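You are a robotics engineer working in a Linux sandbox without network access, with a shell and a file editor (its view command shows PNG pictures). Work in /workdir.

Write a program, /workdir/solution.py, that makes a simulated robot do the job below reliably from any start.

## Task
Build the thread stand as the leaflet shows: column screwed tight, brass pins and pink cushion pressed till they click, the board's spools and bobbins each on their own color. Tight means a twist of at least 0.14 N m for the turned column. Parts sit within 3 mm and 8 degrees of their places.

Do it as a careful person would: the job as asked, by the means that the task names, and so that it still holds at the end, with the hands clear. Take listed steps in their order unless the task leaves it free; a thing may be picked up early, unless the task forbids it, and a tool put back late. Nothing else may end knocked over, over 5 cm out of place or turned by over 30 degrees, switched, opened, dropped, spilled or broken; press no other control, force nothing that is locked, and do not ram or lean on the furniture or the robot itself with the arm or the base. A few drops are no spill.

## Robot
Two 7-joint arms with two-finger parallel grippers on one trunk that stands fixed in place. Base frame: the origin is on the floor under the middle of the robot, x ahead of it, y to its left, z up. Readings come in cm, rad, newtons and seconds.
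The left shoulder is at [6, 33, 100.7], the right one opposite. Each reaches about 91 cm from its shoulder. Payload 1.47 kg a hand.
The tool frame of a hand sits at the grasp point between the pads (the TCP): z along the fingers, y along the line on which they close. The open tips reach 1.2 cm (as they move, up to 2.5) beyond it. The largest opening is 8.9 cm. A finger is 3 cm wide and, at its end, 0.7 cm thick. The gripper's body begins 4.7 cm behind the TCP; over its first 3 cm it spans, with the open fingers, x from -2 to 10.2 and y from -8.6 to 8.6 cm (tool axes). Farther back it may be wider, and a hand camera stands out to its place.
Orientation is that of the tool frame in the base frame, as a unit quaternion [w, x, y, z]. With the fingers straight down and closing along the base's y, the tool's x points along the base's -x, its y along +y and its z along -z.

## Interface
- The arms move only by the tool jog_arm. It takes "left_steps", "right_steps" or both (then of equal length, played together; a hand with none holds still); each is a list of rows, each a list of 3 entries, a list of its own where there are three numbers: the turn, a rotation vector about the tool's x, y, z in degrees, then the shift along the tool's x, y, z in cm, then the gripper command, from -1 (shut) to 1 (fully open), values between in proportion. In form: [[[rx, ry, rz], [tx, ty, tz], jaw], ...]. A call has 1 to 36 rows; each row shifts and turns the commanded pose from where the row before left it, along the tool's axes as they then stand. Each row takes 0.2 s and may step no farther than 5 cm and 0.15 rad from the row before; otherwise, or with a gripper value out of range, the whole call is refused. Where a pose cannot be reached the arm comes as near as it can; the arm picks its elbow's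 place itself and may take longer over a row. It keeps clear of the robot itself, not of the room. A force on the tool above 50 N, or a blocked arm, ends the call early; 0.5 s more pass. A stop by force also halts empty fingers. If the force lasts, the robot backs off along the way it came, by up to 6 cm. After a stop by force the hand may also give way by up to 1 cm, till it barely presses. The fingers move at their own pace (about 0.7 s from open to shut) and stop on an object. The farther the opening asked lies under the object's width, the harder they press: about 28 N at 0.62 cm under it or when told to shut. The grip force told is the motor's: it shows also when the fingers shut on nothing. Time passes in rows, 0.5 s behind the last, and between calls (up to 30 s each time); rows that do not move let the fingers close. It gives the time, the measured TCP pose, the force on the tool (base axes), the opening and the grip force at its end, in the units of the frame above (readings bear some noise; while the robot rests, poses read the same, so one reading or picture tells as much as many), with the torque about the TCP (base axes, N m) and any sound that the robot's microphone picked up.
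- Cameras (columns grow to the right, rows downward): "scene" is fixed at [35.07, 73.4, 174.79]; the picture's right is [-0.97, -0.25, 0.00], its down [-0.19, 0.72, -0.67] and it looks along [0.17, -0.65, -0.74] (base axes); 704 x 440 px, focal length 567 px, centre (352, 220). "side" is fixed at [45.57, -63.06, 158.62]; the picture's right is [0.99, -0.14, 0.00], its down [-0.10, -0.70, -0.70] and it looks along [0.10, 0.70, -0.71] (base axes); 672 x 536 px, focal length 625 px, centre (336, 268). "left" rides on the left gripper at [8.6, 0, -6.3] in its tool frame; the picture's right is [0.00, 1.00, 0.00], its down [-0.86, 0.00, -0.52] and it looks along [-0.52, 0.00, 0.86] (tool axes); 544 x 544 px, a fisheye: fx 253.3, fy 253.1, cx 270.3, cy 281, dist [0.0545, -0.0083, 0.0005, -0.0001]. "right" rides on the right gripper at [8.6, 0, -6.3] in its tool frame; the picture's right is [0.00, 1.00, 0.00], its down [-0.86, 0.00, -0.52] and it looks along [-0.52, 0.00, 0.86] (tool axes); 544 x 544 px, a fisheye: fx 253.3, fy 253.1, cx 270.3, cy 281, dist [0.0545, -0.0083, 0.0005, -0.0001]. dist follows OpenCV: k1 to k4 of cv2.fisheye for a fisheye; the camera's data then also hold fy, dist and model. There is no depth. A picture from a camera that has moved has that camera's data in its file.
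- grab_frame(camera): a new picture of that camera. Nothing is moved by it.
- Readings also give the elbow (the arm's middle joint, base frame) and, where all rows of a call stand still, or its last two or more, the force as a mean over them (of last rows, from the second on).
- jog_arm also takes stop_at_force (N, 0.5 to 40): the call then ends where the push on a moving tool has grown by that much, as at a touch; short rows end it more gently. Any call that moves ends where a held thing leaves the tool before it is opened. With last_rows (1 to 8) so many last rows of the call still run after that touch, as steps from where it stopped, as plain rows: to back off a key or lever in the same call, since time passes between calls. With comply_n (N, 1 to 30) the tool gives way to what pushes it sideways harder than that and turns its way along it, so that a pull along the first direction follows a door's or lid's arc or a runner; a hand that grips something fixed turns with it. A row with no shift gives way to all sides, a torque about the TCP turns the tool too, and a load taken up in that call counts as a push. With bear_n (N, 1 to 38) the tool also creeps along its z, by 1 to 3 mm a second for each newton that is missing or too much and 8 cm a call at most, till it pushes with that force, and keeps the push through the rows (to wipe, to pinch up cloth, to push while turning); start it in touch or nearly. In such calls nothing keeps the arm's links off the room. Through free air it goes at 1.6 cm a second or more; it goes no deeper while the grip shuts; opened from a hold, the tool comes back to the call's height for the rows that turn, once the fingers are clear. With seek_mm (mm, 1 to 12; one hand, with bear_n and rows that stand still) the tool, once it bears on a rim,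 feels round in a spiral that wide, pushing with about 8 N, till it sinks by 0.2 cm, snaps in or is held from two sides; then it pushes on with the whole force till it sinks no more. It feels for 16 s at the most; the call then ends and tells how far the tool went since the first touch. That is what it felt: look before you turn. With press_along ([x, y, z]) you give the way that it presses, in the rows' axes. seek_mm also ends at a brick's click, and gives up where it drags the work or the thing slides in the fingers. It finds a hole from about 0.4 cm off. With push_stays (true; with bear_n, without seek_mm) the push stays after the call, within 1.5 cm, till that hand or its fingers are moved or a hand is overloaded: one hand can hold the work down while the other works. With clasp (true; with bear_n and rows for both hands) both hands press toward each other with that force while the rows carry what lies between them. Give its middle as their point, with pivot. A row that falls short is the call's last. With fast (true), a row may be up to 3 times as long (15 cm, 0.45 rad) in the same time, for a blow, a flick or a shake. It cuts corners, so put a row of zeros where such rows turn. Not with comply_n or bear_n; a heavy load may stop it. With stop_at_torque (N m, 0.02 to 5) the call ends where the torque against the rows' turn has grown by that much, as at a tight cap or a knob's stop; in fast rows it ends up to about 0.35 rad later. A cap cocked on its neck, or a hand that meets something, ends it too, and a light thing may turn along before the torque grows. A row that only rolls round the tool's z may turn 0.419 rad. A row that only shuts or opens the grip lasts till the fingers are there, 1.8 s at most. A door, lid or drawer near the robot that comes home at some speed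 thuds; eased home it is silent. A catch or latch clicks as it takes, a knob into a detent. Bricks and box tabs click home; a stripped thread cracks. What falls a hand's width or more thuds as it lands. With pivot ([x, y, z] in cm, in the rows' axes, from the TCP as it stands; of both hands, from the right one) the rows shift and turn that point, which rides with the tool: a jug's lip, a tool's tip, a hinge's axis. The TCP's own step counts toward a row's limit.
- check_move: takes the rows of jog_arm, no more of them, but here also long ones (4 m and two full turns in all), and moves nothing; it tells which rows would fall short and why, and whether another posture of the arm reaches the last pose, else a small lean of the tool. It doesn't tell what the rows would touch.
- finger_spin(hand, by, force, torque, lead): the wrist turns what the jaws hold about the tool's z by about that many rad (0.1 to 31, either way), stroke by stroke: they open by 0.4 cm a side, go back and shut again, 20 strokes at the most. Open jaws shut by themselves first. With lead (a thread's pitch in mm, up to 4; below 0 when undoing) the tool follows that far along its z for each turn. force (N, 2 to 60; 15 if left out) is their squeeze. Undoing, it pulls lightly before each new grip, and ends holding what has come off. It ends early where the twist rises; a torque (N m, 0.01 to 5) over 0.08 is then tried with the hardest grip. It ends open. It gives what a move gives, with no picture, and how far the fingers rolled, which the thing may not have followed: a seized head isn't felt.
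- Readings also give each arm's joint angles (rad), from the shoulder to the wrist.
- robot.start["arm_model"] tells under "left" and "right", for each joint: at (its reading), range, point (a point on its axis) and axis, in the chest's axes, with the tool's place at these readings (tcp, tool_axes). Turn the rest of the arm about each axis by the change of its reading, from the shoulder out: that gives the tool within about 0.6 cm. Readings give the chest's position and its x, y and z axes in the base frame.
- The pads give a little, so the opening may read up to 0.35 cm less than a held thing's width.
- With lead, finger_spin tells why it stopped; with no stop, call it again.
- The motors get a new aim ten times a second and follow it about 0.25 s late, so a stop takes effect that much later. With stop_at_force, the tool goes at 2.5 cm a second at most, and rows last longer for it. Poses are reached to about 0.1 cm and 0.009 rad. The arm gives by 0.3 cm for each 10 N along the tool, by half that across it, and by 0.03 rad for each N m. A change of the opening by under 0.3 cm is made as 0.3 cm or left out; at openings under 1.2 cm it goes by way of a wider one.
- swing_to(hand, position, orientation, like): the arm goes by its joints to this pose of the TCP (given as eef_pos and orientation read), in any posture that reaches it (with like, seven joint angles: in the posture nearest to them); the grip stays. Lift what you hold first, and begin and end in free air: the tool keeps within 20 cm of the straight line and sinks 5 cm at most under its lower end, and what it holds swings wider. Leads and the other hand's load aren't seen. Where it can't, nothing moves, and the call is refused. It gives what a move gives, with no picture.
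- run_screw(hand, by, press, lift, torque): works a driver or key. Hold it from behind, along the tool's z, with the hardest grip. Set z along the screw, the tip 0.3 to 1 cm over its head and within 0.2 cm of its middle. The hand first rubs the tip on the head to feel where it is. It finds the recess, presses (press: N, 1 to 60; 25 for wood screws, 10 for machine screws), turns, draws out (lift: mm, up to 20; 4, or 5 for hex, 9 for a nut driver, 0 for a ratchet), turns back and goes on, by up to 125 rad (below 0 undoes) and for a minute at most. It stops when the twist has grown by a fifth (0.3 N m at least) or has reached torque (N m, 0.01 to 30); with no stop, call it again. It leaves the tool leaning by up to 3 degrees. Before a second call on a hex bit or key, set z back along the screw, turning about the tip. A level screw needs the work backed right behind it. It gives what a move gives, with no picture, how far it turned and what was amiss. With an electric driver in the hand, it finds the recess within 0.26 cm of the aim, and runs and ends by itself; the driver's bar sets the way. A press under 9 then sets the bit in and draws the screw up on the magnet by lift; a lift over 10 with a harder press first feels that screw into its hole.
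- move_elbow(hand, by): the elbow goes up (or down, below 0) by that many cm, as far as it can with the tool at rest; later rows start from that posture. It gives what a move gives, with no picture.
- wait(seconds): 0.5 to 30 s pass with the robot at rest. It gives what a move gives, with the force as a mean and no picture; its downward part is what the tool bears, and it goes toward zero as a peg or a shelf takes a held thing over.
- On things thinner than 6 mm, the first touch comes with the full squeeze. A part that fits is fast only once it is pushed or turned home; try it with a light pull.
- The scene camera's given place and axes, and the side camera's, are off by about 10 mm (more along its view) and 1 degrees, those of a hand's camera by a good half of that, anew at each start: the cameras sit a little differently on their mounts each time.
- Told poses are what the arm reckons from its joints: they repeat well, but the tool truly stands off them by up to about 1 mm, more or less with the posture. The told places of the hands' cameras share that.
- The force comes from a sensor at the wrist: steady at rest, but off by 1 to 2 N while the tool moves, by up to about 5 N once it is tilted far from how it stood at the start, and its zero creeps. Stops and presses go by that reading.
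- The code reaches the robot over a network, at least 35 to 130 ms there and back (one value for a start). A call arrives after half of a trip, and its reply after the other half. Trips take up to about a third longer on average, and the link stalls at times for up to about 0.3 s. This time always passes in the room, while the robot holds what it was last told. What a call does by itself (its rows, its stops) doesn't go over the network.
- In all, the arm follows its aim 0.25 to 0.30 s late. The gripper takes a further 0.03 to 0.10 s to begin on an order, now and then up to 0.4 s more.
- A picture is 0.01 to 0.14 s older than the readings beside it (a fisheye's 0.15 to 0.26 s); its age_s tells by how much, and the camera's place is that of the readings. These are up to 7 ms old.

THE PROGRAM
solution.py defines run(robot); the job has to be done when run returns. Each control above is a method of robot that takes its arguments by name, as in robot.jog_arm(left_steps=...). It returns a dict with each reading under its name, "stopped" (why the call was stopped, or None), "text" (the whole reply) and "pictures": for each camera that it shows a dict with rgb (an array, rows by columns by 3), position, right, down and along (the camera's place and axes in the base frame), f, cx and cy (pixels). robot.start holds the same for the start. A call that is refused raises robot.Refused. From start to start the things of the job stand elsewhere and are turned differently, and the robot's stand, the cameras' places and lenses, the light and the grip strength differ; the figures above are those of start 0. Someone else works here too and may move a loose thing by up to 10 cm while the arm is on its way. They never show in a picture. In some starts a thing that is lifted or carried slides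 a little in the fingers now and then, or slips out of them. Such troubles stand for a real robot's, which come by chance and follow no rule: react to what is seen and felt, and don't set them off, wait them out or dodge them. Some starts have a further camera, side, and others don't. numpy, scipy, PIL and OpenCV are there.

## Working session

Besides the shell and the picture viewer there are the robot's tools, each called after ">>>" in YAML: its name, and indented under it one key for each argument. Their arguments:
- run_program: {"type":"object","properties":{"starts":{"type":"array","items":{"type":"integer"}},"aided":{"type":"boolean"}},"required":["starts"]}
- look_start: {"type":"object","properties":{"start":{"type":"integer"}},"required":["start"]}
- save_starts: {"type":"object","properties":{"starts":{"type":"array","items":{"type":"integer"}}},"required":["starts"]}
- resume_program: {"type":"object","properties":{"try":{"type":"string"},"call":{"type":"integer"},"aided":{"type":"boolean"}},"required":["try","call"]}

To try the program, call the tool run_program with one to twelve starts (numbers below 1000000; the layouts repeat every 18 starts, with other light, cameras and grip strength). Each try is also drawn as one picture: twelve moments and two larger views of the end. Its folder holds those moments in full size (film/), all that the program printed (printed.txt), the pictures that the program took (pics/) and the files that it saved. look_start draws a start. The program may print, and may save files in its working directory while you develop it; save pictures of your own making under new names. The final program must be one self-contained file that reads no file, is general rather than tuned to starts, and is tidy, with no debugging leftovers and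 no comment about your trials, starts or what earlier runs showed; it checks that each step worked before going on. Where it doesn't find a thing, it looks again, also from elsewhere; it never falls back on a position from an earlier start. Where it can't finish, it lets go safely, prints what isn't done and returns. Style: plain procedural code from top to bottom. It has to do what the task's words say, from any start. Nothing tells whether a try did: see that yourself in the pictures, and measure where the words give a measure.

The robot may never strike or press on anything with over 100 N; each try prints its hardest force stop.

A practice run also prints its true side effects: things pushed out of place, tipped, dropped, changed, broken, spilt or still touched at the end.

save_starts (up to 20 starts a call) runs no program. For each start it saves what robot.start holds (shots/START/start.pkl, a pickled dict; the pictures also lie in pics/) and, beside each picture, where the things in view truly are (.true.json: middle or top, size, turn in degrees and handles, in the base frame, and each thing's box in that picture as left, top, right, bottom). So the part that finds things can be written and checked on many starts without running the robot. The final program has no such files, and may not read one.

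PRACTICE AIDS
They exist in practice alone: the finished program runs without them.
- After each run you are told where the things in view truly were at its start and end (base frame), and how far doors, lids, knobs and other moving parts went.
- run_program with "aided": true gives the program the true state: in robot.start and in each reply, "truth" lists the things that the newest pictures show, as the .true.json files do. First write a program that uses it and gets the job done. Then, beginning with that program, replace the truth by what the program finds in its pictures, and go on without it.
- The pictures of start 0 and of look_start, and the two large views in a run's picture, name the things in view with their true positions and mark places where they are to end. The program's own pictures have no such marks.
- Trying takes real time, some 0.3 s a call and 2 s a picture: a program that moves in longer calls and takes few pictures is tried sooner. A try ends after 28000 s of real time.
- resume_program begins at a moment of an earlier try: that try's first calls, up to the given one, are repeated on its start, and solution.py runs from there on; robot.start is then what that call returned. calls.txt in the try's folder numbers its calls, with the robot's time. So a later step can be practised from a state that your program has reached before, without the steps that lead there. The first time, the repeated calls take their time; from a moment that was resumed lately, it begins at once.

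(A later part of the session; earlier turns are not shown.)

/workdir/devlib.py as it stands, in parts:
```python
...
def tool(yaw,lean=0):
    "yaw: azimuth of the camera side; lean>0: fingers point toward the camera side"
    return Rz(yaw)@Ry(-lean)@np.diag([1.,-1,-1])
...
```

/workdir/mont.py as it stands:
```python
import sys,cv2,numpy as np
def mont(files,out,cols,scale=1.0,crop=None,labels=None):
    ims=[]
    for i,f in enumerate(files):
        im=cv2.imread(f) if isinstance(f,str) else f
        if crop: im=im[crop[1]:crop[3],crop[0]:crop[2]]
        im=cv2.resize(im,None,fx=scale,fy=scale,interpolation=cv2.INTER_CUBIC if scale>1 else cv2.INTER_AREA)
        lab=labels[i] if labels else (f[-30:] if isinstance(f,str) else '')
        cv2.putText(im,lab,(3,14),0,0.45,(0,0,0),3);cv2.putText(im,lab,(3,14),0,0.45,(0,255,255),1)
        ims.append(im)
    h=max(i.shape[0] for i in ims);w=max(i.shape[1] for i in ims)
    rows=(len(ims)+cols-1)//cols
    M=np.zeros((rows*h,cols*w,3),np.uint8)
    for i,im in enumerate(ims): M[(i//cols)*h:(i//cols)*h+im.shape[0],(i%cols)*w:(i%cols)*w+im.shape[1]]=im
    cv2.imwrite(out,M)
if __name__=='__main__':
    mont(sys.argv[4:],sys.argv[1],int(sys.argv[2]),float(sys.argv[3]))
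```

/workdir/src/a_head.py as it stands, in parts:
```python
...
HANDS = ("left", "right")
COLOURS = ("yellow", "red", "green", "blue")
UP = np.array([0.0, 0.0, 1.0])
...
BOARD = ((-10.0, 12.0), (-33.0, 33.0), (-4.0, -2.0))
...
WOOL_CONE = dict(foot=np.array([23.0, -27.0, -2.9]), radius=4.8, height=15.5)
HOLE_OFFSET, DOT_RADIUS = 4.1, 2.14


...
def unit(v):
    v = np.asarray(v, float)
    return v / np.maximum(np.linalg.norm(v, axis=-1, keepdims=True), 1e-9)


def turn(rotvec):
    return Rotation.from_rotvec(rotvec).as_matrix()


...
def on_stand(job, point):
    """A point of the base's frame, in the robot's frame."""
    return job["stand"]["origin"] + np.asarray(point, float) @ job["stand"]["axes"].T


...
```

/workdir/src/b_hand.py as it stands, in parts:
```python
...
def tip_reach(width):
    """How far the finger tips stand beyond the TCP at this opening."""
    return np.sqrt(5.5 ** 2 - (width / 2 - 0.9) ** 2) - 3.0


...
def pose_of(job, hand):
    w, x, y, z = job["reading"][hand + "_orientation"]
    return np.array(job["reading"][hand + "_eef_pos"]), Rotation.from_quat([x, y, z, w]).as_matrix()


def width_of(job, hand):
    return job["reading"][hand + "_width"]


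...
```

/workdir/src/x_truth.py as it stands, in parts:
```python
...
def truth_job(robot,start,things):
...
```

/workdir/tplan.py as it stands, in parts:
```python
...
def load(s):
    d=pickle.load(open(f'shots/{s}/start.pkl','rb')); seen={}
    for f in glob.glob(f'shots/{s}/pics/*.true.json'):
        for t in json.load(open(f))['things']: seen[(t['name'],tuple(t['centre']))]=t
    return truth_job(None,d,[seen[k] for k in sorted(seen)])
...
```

View /workdir/v/a.png

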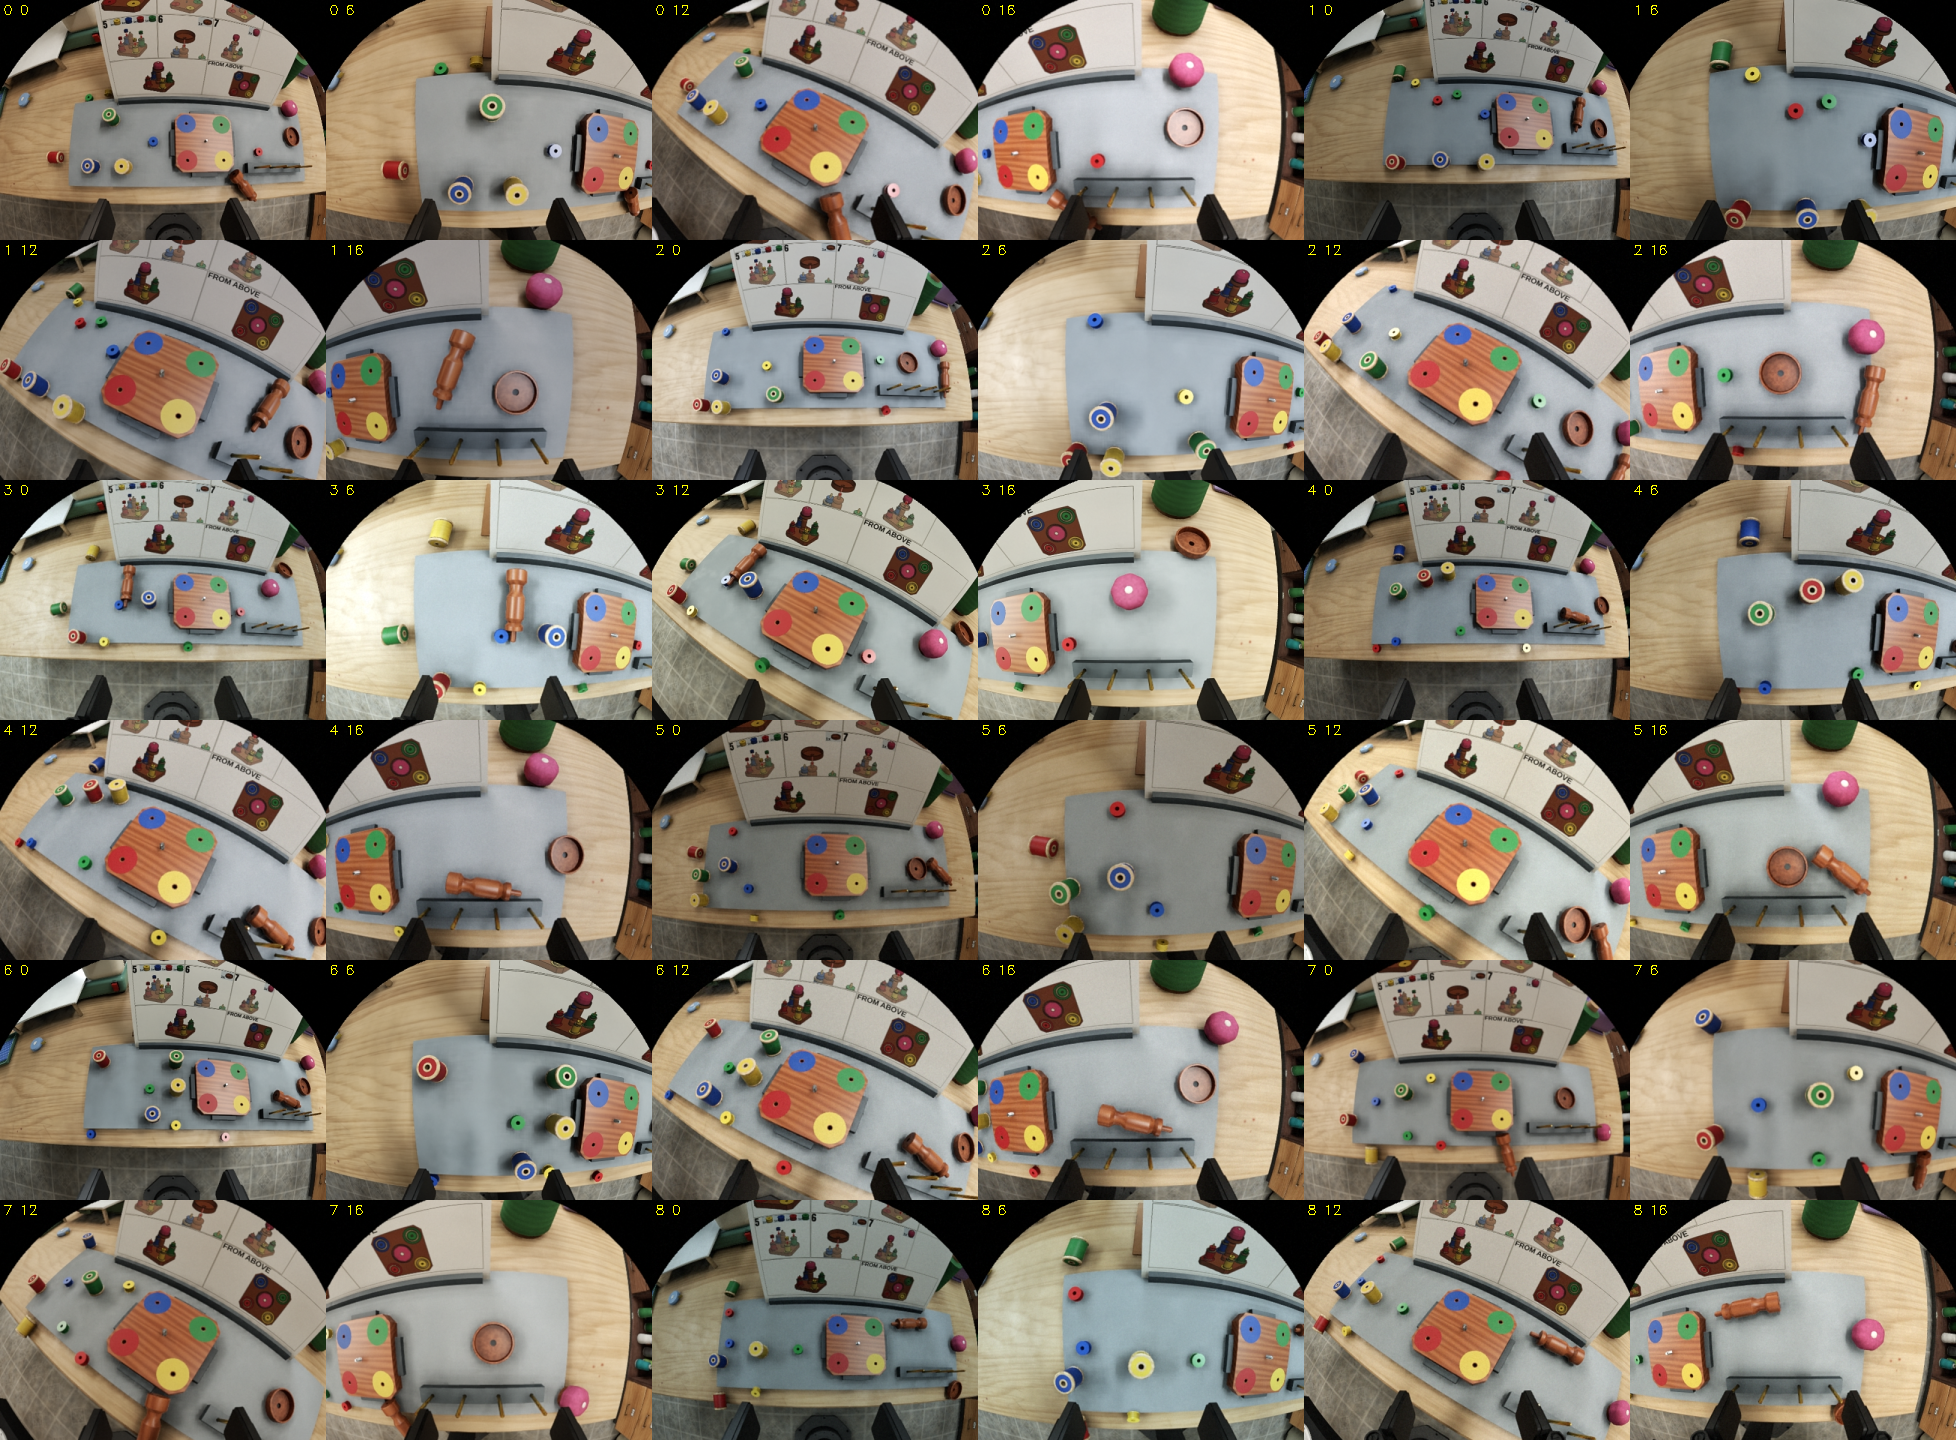

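```bash
cd /workdir && cat > src/c_look.py <<'E'


# ---------------------------------------------------------------- pictures

def camera_of(job, view, mount=None):
    """Place and axes of a view's camera, corrected by how it truly sits on its hand."""
    mount = job["mount"][view["hand"]] if mount is None else mount
    return view["position"] + view["axes"] @ mount[:3], view["axes"] @ turn(mount[3:])


def bent(view, angle):
    k1, k2, k3, k4 = view["dist"]
    square = angle * angle
    return angle * (1 + square * (k1 + square * (k2 + square * (k3 + square * k4))))


def project(view, camera, points):
    local = (points - camera[0]) @ camera[1]
    radius = np.hypot(local[..., 0], local[..., 1]) + 1e-9
    scale = bent(view, np.minimum(np.arctan2(radius, local[..., 2]), 1.5)) / radius
    return local[..., :2] * scale[..., None] * view["focal"] + view["centre"]


def rays(view, camera, pixels):
    flat = (pixels - view["centre"]) / view["focal"]
    angles = np.linspace(0, 1.5, 300)
    angle = np.interp(np.linalg.norm(flat, axis=-1), bent(view, angles), angles)[..., None]
    return np.concatenate([unit(flat) * np.sin(angle), np.cos(angle)], axis=-1) @ camera[1].T


def pixel_values(image, pixels):
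    """Values at the nearest pixels; the picture's border stands for all that lies outside."""
    columns = np.clip(pixels[..., 0] + 0.5, 0, image.shape[1] - 1).astype(np.intp)
    rows = np.clip(pixels[..., 1] + 0.5, 0, image.shape[0] - 1).astype(np.intp)
    return image[rows, columns]


def clear_pixels(view, camera, tool, width):
    """Where a picture shows the room and not the gripper or the lens's rim."""
    height, breadth = view["shape"]
    clear = np.zeros((height, breadth), np.uint8)
    cv2.circle(clear, tuple(int(v) for v in view["centre"]), int(1.1 * view["focal"][0]), 1, -1)
    clear[[0, 1, -2, -1]] = clear[:, [0, 1, -2, -1]] = 0
    pad, tip = width / 2, tip_reach(width)
    for side in (-1, 1):
        fingers = [(x, side * (pad + y), tip - z) for x in (-1.5, 1.5)
                   for y, z in ((0, 0), (0.8, 0), (1.5, 1.2), (0, 3), (1.6, 3), (0, 5), (4, 5))]
        corners = project(view, camera, tool[0] + np.array(fingers) @ tool[1].T)
        cv2.fillConvexPoly(clear, cv2.convexHull(corners.round().astype(np.int32)), 0)
    clear[int(project(view, camera, tool[0] + tool[1] @ (2.4, 0, -4.2))[1]):] = 0
    return cv2.erode(clear, np.ones((5, 5), np.uint8)) > 0


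def grey_of(job, view, rgb):
    """The colour that the grey board has in this picture."""
    samples = rgb[::8, ::8][view["clear"][::8, ::8]]
    if "stand" in job:
        x, y = np.meshgrid(np.arange(-9.5, 9.6), np.arange(-32, 32.1))
        points = np.stack([x, y, 0 * x + BOARD[2][1]], axis=-1)[(np.abs(x) > 8.5) | (np.abs(y) > 9.5)]
        pixels = project(view, camera_of(job, view), on_stand(job, points))
        seen = pixel_values(view["clear"], pixels)
        if seen.sum() > 60:
            samples = pixel_values(rgb, pixels[seen])
    brightest = samples.max(axis=1)
    greyish = (samples.min(axis=1) > 0.7 * brightest) & (brightest > 50) & (brightest < 250)
    return np.median(samples[greyish], axis=0) if greyish.sum() > 20 else np.full(3, 140, np.float32)


def make_view(job, hand, picture, tool, width):
    """A picture with its camera, and with its colours balanced on the board."""
    left, _, right = np.linalg.svd(np.array([picture["right"], picture["down"], picture["along"]]).T)
    view = dict(hand=hand, position=np.array(picture["position"]), axes=left @ right, dist=picture["dist"],
                focal=np.array([picture["f"], picture["fy"]]), centre=np.array([picture["cx"], picture["cy"]]),
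                shape=picture["rgb"].shape[:2])
    view["clear"] = clear_pixels(view, camera_of(job, view), tool, width)
    rgb = cv2.GaussianBlur(picture["rgb"].astype(np.float32), (0, 0), 0.6)
    rgb = rgb * (np.float32(BOARD_GREY) / grey_of(job, view, rgb)).astype(np.float32)
    hue, saturation, value = cv2.split(cv2.cvtColor(rgb, cv2.COLOR_RGB2HSV))
    view["hsv"] = np.dstack([hue, saturation, value])
    view["paint"] = {}
    for name, (low, high, least) in PAINTS.items():
        off = np.abs((hue - (low + high) / 2 + 180) % 360 - 180) - (high - low) / 2
        share = np.clip(0.5 - off / 6, 0, 1) * np.clip(0.5 + (saturation - least) / 0.14, 0, 1)
        view["paint"][name] = (255 * share * np.clip((value - 0.04) / 0.06, 0, 1) * view["clear"]).astype(np.uint8)
    red, green, blue = cv2.split(np.log(rgb + 0.08))
    view["tones"] = np.dstack([(red + green + blue) / 4, red - green, (red + green) / 2 - blue])
    return view


def look(job, hand):
    picture = job["robot"].grab_frame(camera=hand)["pictures"][hand]
    return make_view(job, hand, picture, pose_of(job, hand), width_of(job, hand))


def nearest_edges(view, pixels, normals, reach):
    """Along each normal, the place and the strength of the best colour step within reach."""
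    steps = np.arange(-reach - 1.5, reach + 1.6, 0.5)
    line = (pixels[:, None] + steps[:, None] * normals[:, None]).astype(np.float32)
    tones = cv2.remap(view["tones"], line[..., 0], line[..., 1], cv2.INTER_LINEAR)
    rise = np.linalg.norm(tones[:, 4:] - tones[:, :-4], axis=2)
    before, middle, after, steps = rise[:, :-2], rise[:, 1:-1], rise[:, 2:], steps[3:-3]
    peaks = np.sqrt(middle) * (middle >= before) * (middle > after) * (1 - 0.5 * (steps / reach) ** 2)
    best = np.arange(len(pixels)), peaks.argmax(axis=1)
    bend = np.minimum(before[best] - 2 * middle[best] + after[best], -1e-6)
    offsets = steps[best[1]] + 0.25 * np.clip((before[best] - after[best]) / bend, -1, 1)
    strength = middle[best] * (peaks[best] > 0) * pixel_values(view["clear"], pixels)
    return pixels + offsets[:, None] * normals, strength


def normals_of(view, camera, points, tangents):
    """Pixels of points on an outline, with the outline's normals in the picture."""
    pixels = project(view, camera, points)
    along = unit(project(view, camera, points + 0.01 * tangents) - pixels)
    return pixels, np.c_[along[:, 1], -along[:, 0]]


# ---------------------------------------------------------------- finding the base and the cameras' mounts

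def ring(count):
    angles = np.arange(count) * 2 * np.pi / count
    return np.c_[np.cos(angles), np.sin(angles), 0 * angles]


def spots_of(view, colour, count):
    """Middles and areas of the largest spots of a colour."""
    mask = cv2.morphologyEx((view["paint"][colour] > 127).astype(np.uint8), cv2.MORPH_OPEN, np.ones((2, 2), np.uint8))
    _, _, stats, middles = cv2.connectedComponentsWithStats(mask)
    order = 1 + np.argsort(-stats[1:, cv2.CC_STAT_AREA])[:count]
    return [(middles[i] - 0.5, stats[i, cv2.CC_STAT_AREA]) for i in order if stats[i, cv2.CC_STAT_AREA] >= 12]


def stand_at(values):
    return dict(origin=np.array(values[:3]), axes=turn(values[3] * UP))


def find_base(job, view):
    """The base's frame from three of its dots, as (x, y, z, turn), or None."""
    camera, colours = camera_of(job, view), ("yellow", "green", "blue")
    model = np.array([complex(*HOLES[colour]) for colour in colours])
    best, least = None, 0.6
    for spots in itertools.product(*[spots_of(view, colour, 8) for colour in colours]):
        lines = rays(view, camera, np.array([middle for middle, _ in spots]))
        seen = (lines[:, 0] + 1j * lines[:, 1]) / np.maximum(-lines[:, 2], 0.05)
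        (scale, middle), *_ = np.linalg.lstsq(np.c_[model, np.ones(3)], seen, rcond=None)
        height = 1 / max(abs(scale), 1e-6)
        areas = np.array([area for _, area in spots]) / view["focal"].prod() * height ** 2 / np.abs(lines[:, 2]) ** 3
        misfit = np.abs(seen - scale * model - middle).max() * height + np.abs(np.sqrt(areas / np.pi) - DOT_RADIUS).mean()
        if misfit < least:
            best = np.r_[camera[0] + height * np.array([middle.real, middle.imag, -1]), np.angle(scale)]
            least = misfit
    return best


def calibrate(job, hand, views, base):
    """Fits the camera's mount and the base's frame to the dots; returns both and the misfit in pixels."""
    middles = np.array([(*HOLES[colour], 0) for colour in COLOURS])
    rims = (middles[:, None] + DOT_RADIUS * ring(40)).reshape(-1, 3)
    tangents = np.tile(np.cross(UP, ring(40)), (4, 1))

    def in_room(values, points):
        return values[6:9] + points @ turn(values[9] * UP).T

    def misfits(values, marks):
        found = [np.sum((project(view, camera_of(job, view, values[:6]), in_room(values, points)) - pixels) * normals, axis=1)
                 for view, points, pixels, normals in marks]
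        return np.concatenate(found + [values[:3] * 0.5, values[3:6] * 30])

    values = np.r_[job["mount"][hand], base]
    marks = []
    for view, (colour, middle) in itertools.product(views, zip(COLOURS, middles)):
        outline = project(view, camera_of(job, view), in_room(values, middle + DOT_RADIUS * ring(12)))
        area = cv2.contourArea(outline.astype(np.float32))
        for pixel, size in spots_of(view, colour, 4):
            if np.linalg.norm(pixel - outline.mean(axis=0)) < 0.7 * np.sqrt(area) and 0.7 < size / area < 1.3:
                marks.append((view, np.array([middle, middle]), np.array([pixel, pixel]), np.eye(2)))
    if len(marks) < 8:
        return None
    values = least_squares(misfits, values, args=(marks,), loss="soft_l1").x
    for reach in (5, 3, 2):
        marks = []
        for view in views:
            pixels, normals = normals_of(view, camera_of(job, view, values[:6]), in_room(values, rims),
                                         tangents @ turn(values[9] * UP).T)
            edges, strength = nearest_edges(view, pixels, normals, reach)
            marks.append((view, *(a[strength > 0.08] for a in (rims, edges, normals))))
        values = least_squares(misfits, values, args=(marks,), loss="cauchy", f_scale=0.6).x
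    return values[:6], values[6:], np.median(np.abs(misfits(values, marks)))
E
python - <<'E'
s=open('/workdir/src/a_head.py').read()
s=s.replace('''HOLE_OFFSET, DOT_RADIUS = 4.1, 2.14
''','''HOLES = dict(yellow=(-4.1, -4.1), red=(-4.1, 4.1), green=(4.1, -4.1), blue=(4.1, 4.1))
DOT_RADIUS = 2.14

# Paints as (hue from, hue to, least saturation), once a picture is balanced on the board's grey.
BOARD_GREY = (0.485, 0.5, 0.515)
PAINTS = dict(yellow=(43, 66, 0.33), red=(-14, 8, 0.35), green=(95, 170, 0.25), blue=(205, 245, 0.3),
              pink=(305, 346, 0.3), wood=(9, 27, 0.4), brass=(30, 50, 0.55))
''')
open('/workdir/src/a_head.py','w').write(s)
E
cat > tlook.py <<'E'
import json,glob,pickle,sys,time,os
exec(''.join(open('src/'+f+'.py').read() for f in ('a_head','b_hand','c_look','c_parts','d_plan','x_truth') if os.path.exists('src/'+f+'.py')))
np.set_printoptions(precision=2,suppress=True,linewidth=170)
from mont import mont
def prepare(s,verbose=False):
    d=pickle.load(open(glob.glob(f'runs/01[67]_start{s}/shots.pkl')[0],'rb')); S=d['shots']
    T=truth_job(None,d['start'],d['truth'])
    job=dict(mount={h:np.zeros(6) for h in HANDS},shoulder=T['shoulder'],parts=[],load={h:None for h in HANDS})
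    mk=lambda p:dict(make_view(job,p['hand'],p,p['tool'],p['width']),rgb=p['rgb'],tag=p['tag'])
    bases=[]
    for h in HANDS:
        job.pop('stand',None)
        P=[p for p in S if p['hand']==h]; b=find_base(job,mk(P[0])); job['stand']=stand_at(b)
        m,b2,e=calibrate(job,h,[mk(p) for p in P[:7]],b); job['mount'][h]=m; bases.append(b2)
        if verbose: print(s,h,b[:3]-T['stand']['origin'],'->',b2[:3]-T['stand']['origin'],'%.2f'%np.degrees(b2[3]),m[:3],np.degrees(m[3:]),'%.2f'%e)
    job['stand']=stand_at(np.mean(bases,0))
    return job,[mk(p) for p in S],T
if __name__=='__main__':
    for s in range(9): prepare(s,True)
E
time python tlook.py
```

```text
0 left [ 0.04 -0.55 -0.67] -> [-0.07 -0.04  0.15] 0.11 [-0.29  0.31 -0.83] [ 0.31 -0.23 -0.04] 0.34
0 right [ 0.48 -0.18 -0.43] -> [-0.01 -0.01  0.03] 0.05 [-0.03  0.33 -0.47] [-0.31 -0.28  0.31] 0.35
1 left [0.44 0.89 0.72] -> [-0.04 -0.01 -0.03] -0.02 [ 0.91 -0.01  0.48] [-0.83 -0.18  0.45] 0.37
1 right [-1.07  0.22  1.43] -> [ 0.09  0.07 -0.26] -0.10 [ 0.14 -0.95  1.91] [0.18 0.08 0.15] 0.34
2 left [-0.72 -0.53 -0.3 ] -> [ 0.06  0.06 -0.1 ] 0.11 [-0.43 -0.46  0.04] [ 0.48 -0.16 -0.33] 0.39
2 right [0.58 0.13 0.52] -> [ 0.01 -0.11  0.11] -0.20 [0.23 0.93 0.55] [0.35 0.01 0.31] 0.34
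3 left [ 0.29 -0.22 -0.97] -> [-0.06 -0.02  0.03] -0.08 [ 0.01  0.18 -1.02] [-0.43 -0.06 -0.71] 0.26
3 right [-0.01 -0.06 -0.5 ] -> [-0.02  0.01  0.05] -0.05 [-0.35  0.09 -0.55] [0.03 0.53 0.13] 0.24
4 left [ 0.23  0.21 -1.13] -> [-0.06  0.15  0.  ] -0.16 [ 0.25  0.01 -1.2 ] [-0.43 -0.19  0.05] 0.30
4 right [0.18 0.09 0.41] -> [ 0.07  0.01 -0.05] -0.25 [0.05 0.34 0.58] [0.28 0.11 0.19] 0.33
5 left [-0.67 -0.69  0.35] -> [0.04 0.03 0.03] -0.12 [-0.63 -0.67  0.38] [-0.06 -0.02  0.34] 0.30
5 right [0.72 0.01 0.32] -> [-0.    0.03 -0.17] -0.07 [0.26 0.49 0.51] [-0.63 -0.43  0.47] 0.35
6 left [-0.95 -0.05 -0.56] -> [0.03 0.05 0.02] 0.00 [ 0.07 -0.51 -0.42] [ 0.63 -0.09 -0.44] 0.28
6 right [ 0.1   0.23 -0.06] -> [ 0.04  0.03 -0.02] 0.00 [0.08 0.18 0.2 ] [ 0.14 -0.02  0.54] 0.32
7 left [ 0.32  0.69 -0.17] -> [ 0.01 -0.02  0.08] -0.07 [ 0.56  0.23 -0.2 ] [-0.26  0.25 -0.07] 0.30
7 right [-0.65 -0.2   0.21] -> [-0.01  0.02 -0.06] -0.07 [-0.53 -0.46  0.32] [0.13 0.55 0.51] 0.34
8 left [-0.3  -0.07 -0.26] -> [-0.03 -0.01 -0.18] -0.32 [-0.17 -0.15  0.09] [ 0.11  0.44 -0.3 ] 0.39
8 right [ 0.59  0.3  -1.43] -> [ 0.09  0.01 -0.09] -0.16 [ 0.22  0.57 -1.25] [ 0.08 -0.06  0.18] 0.32
real	0m13.600s
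user	0m16.096s
sys	0m0.961s
```

```bash
cd /workdir && cat > t.py <<'E'
from tlook import *
ims=[]
for s in (3,6):
  job,V,T=prepare(s); S=pickle.load(open(f'runs/016_start{s}/shots.pkl','rb'))['shots']
  for i in (3,13):
    v=V[i]; tool=S[i]['tool']; w=S[i]['width']; cam=camera_of(job,v); k=4
    im=cv2.resize((255*(v['rgb'][:,:,::-1]/255)**.5).astype(np.uint8),None,fx=k,fy=k,interpolation=cv2.INTER_CUBIC)
    pad,tip=w/2,tip_reach(w); t=np.linspace(0,1,14)[:,None]
    for sg in(-1,1):
      for a,b in(((-1.5,0,0),(-1.5,0,4)),((-1.5,0,0),(1.5,0,0)),((1.5,0,0),(1.5,0,4)),((1.5,1.35,1.1),(1.5,1.35,4)),((1.5,0,0),(1.5,.7,0))):
        P=np.array(a)*(1-t)+np.array(b)*t; P=np.c_[P[:,0],sg*(pad+P[:,1]),tip-P[:,2]]
        for u in project(v,cam,tool[0]+P@tool[1].T): cv2.circle(im,tuple(((u+.5)*k).astype(int)),1,(0,0,255),-1)
    ims.append(im[300*k:480*k,60*k:484*k])
mont(ims[:2],'v/a.png',1,1)
E
python t.py
```

```text
(no output)
```

View /workdir/v/a.png

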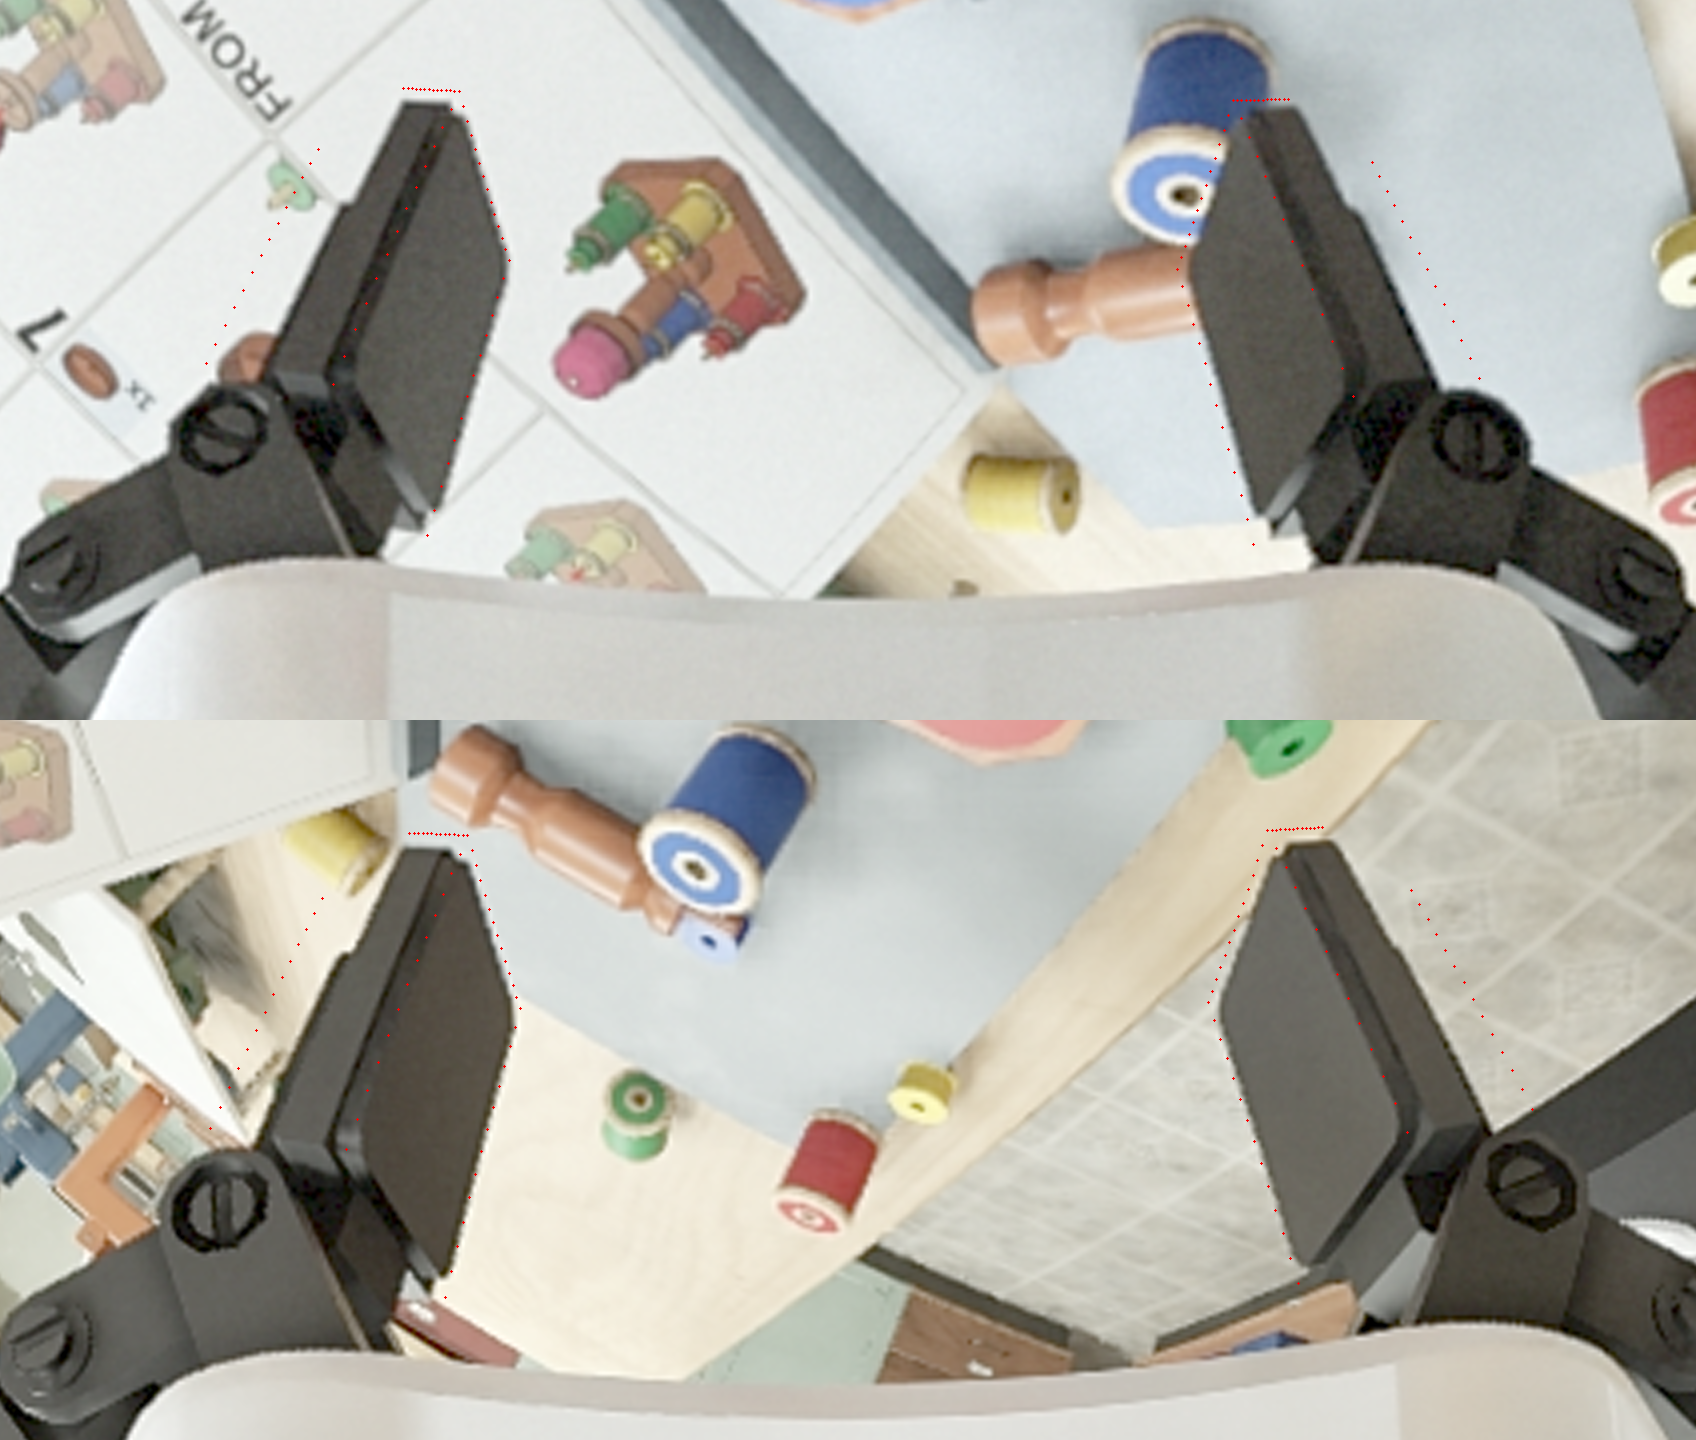

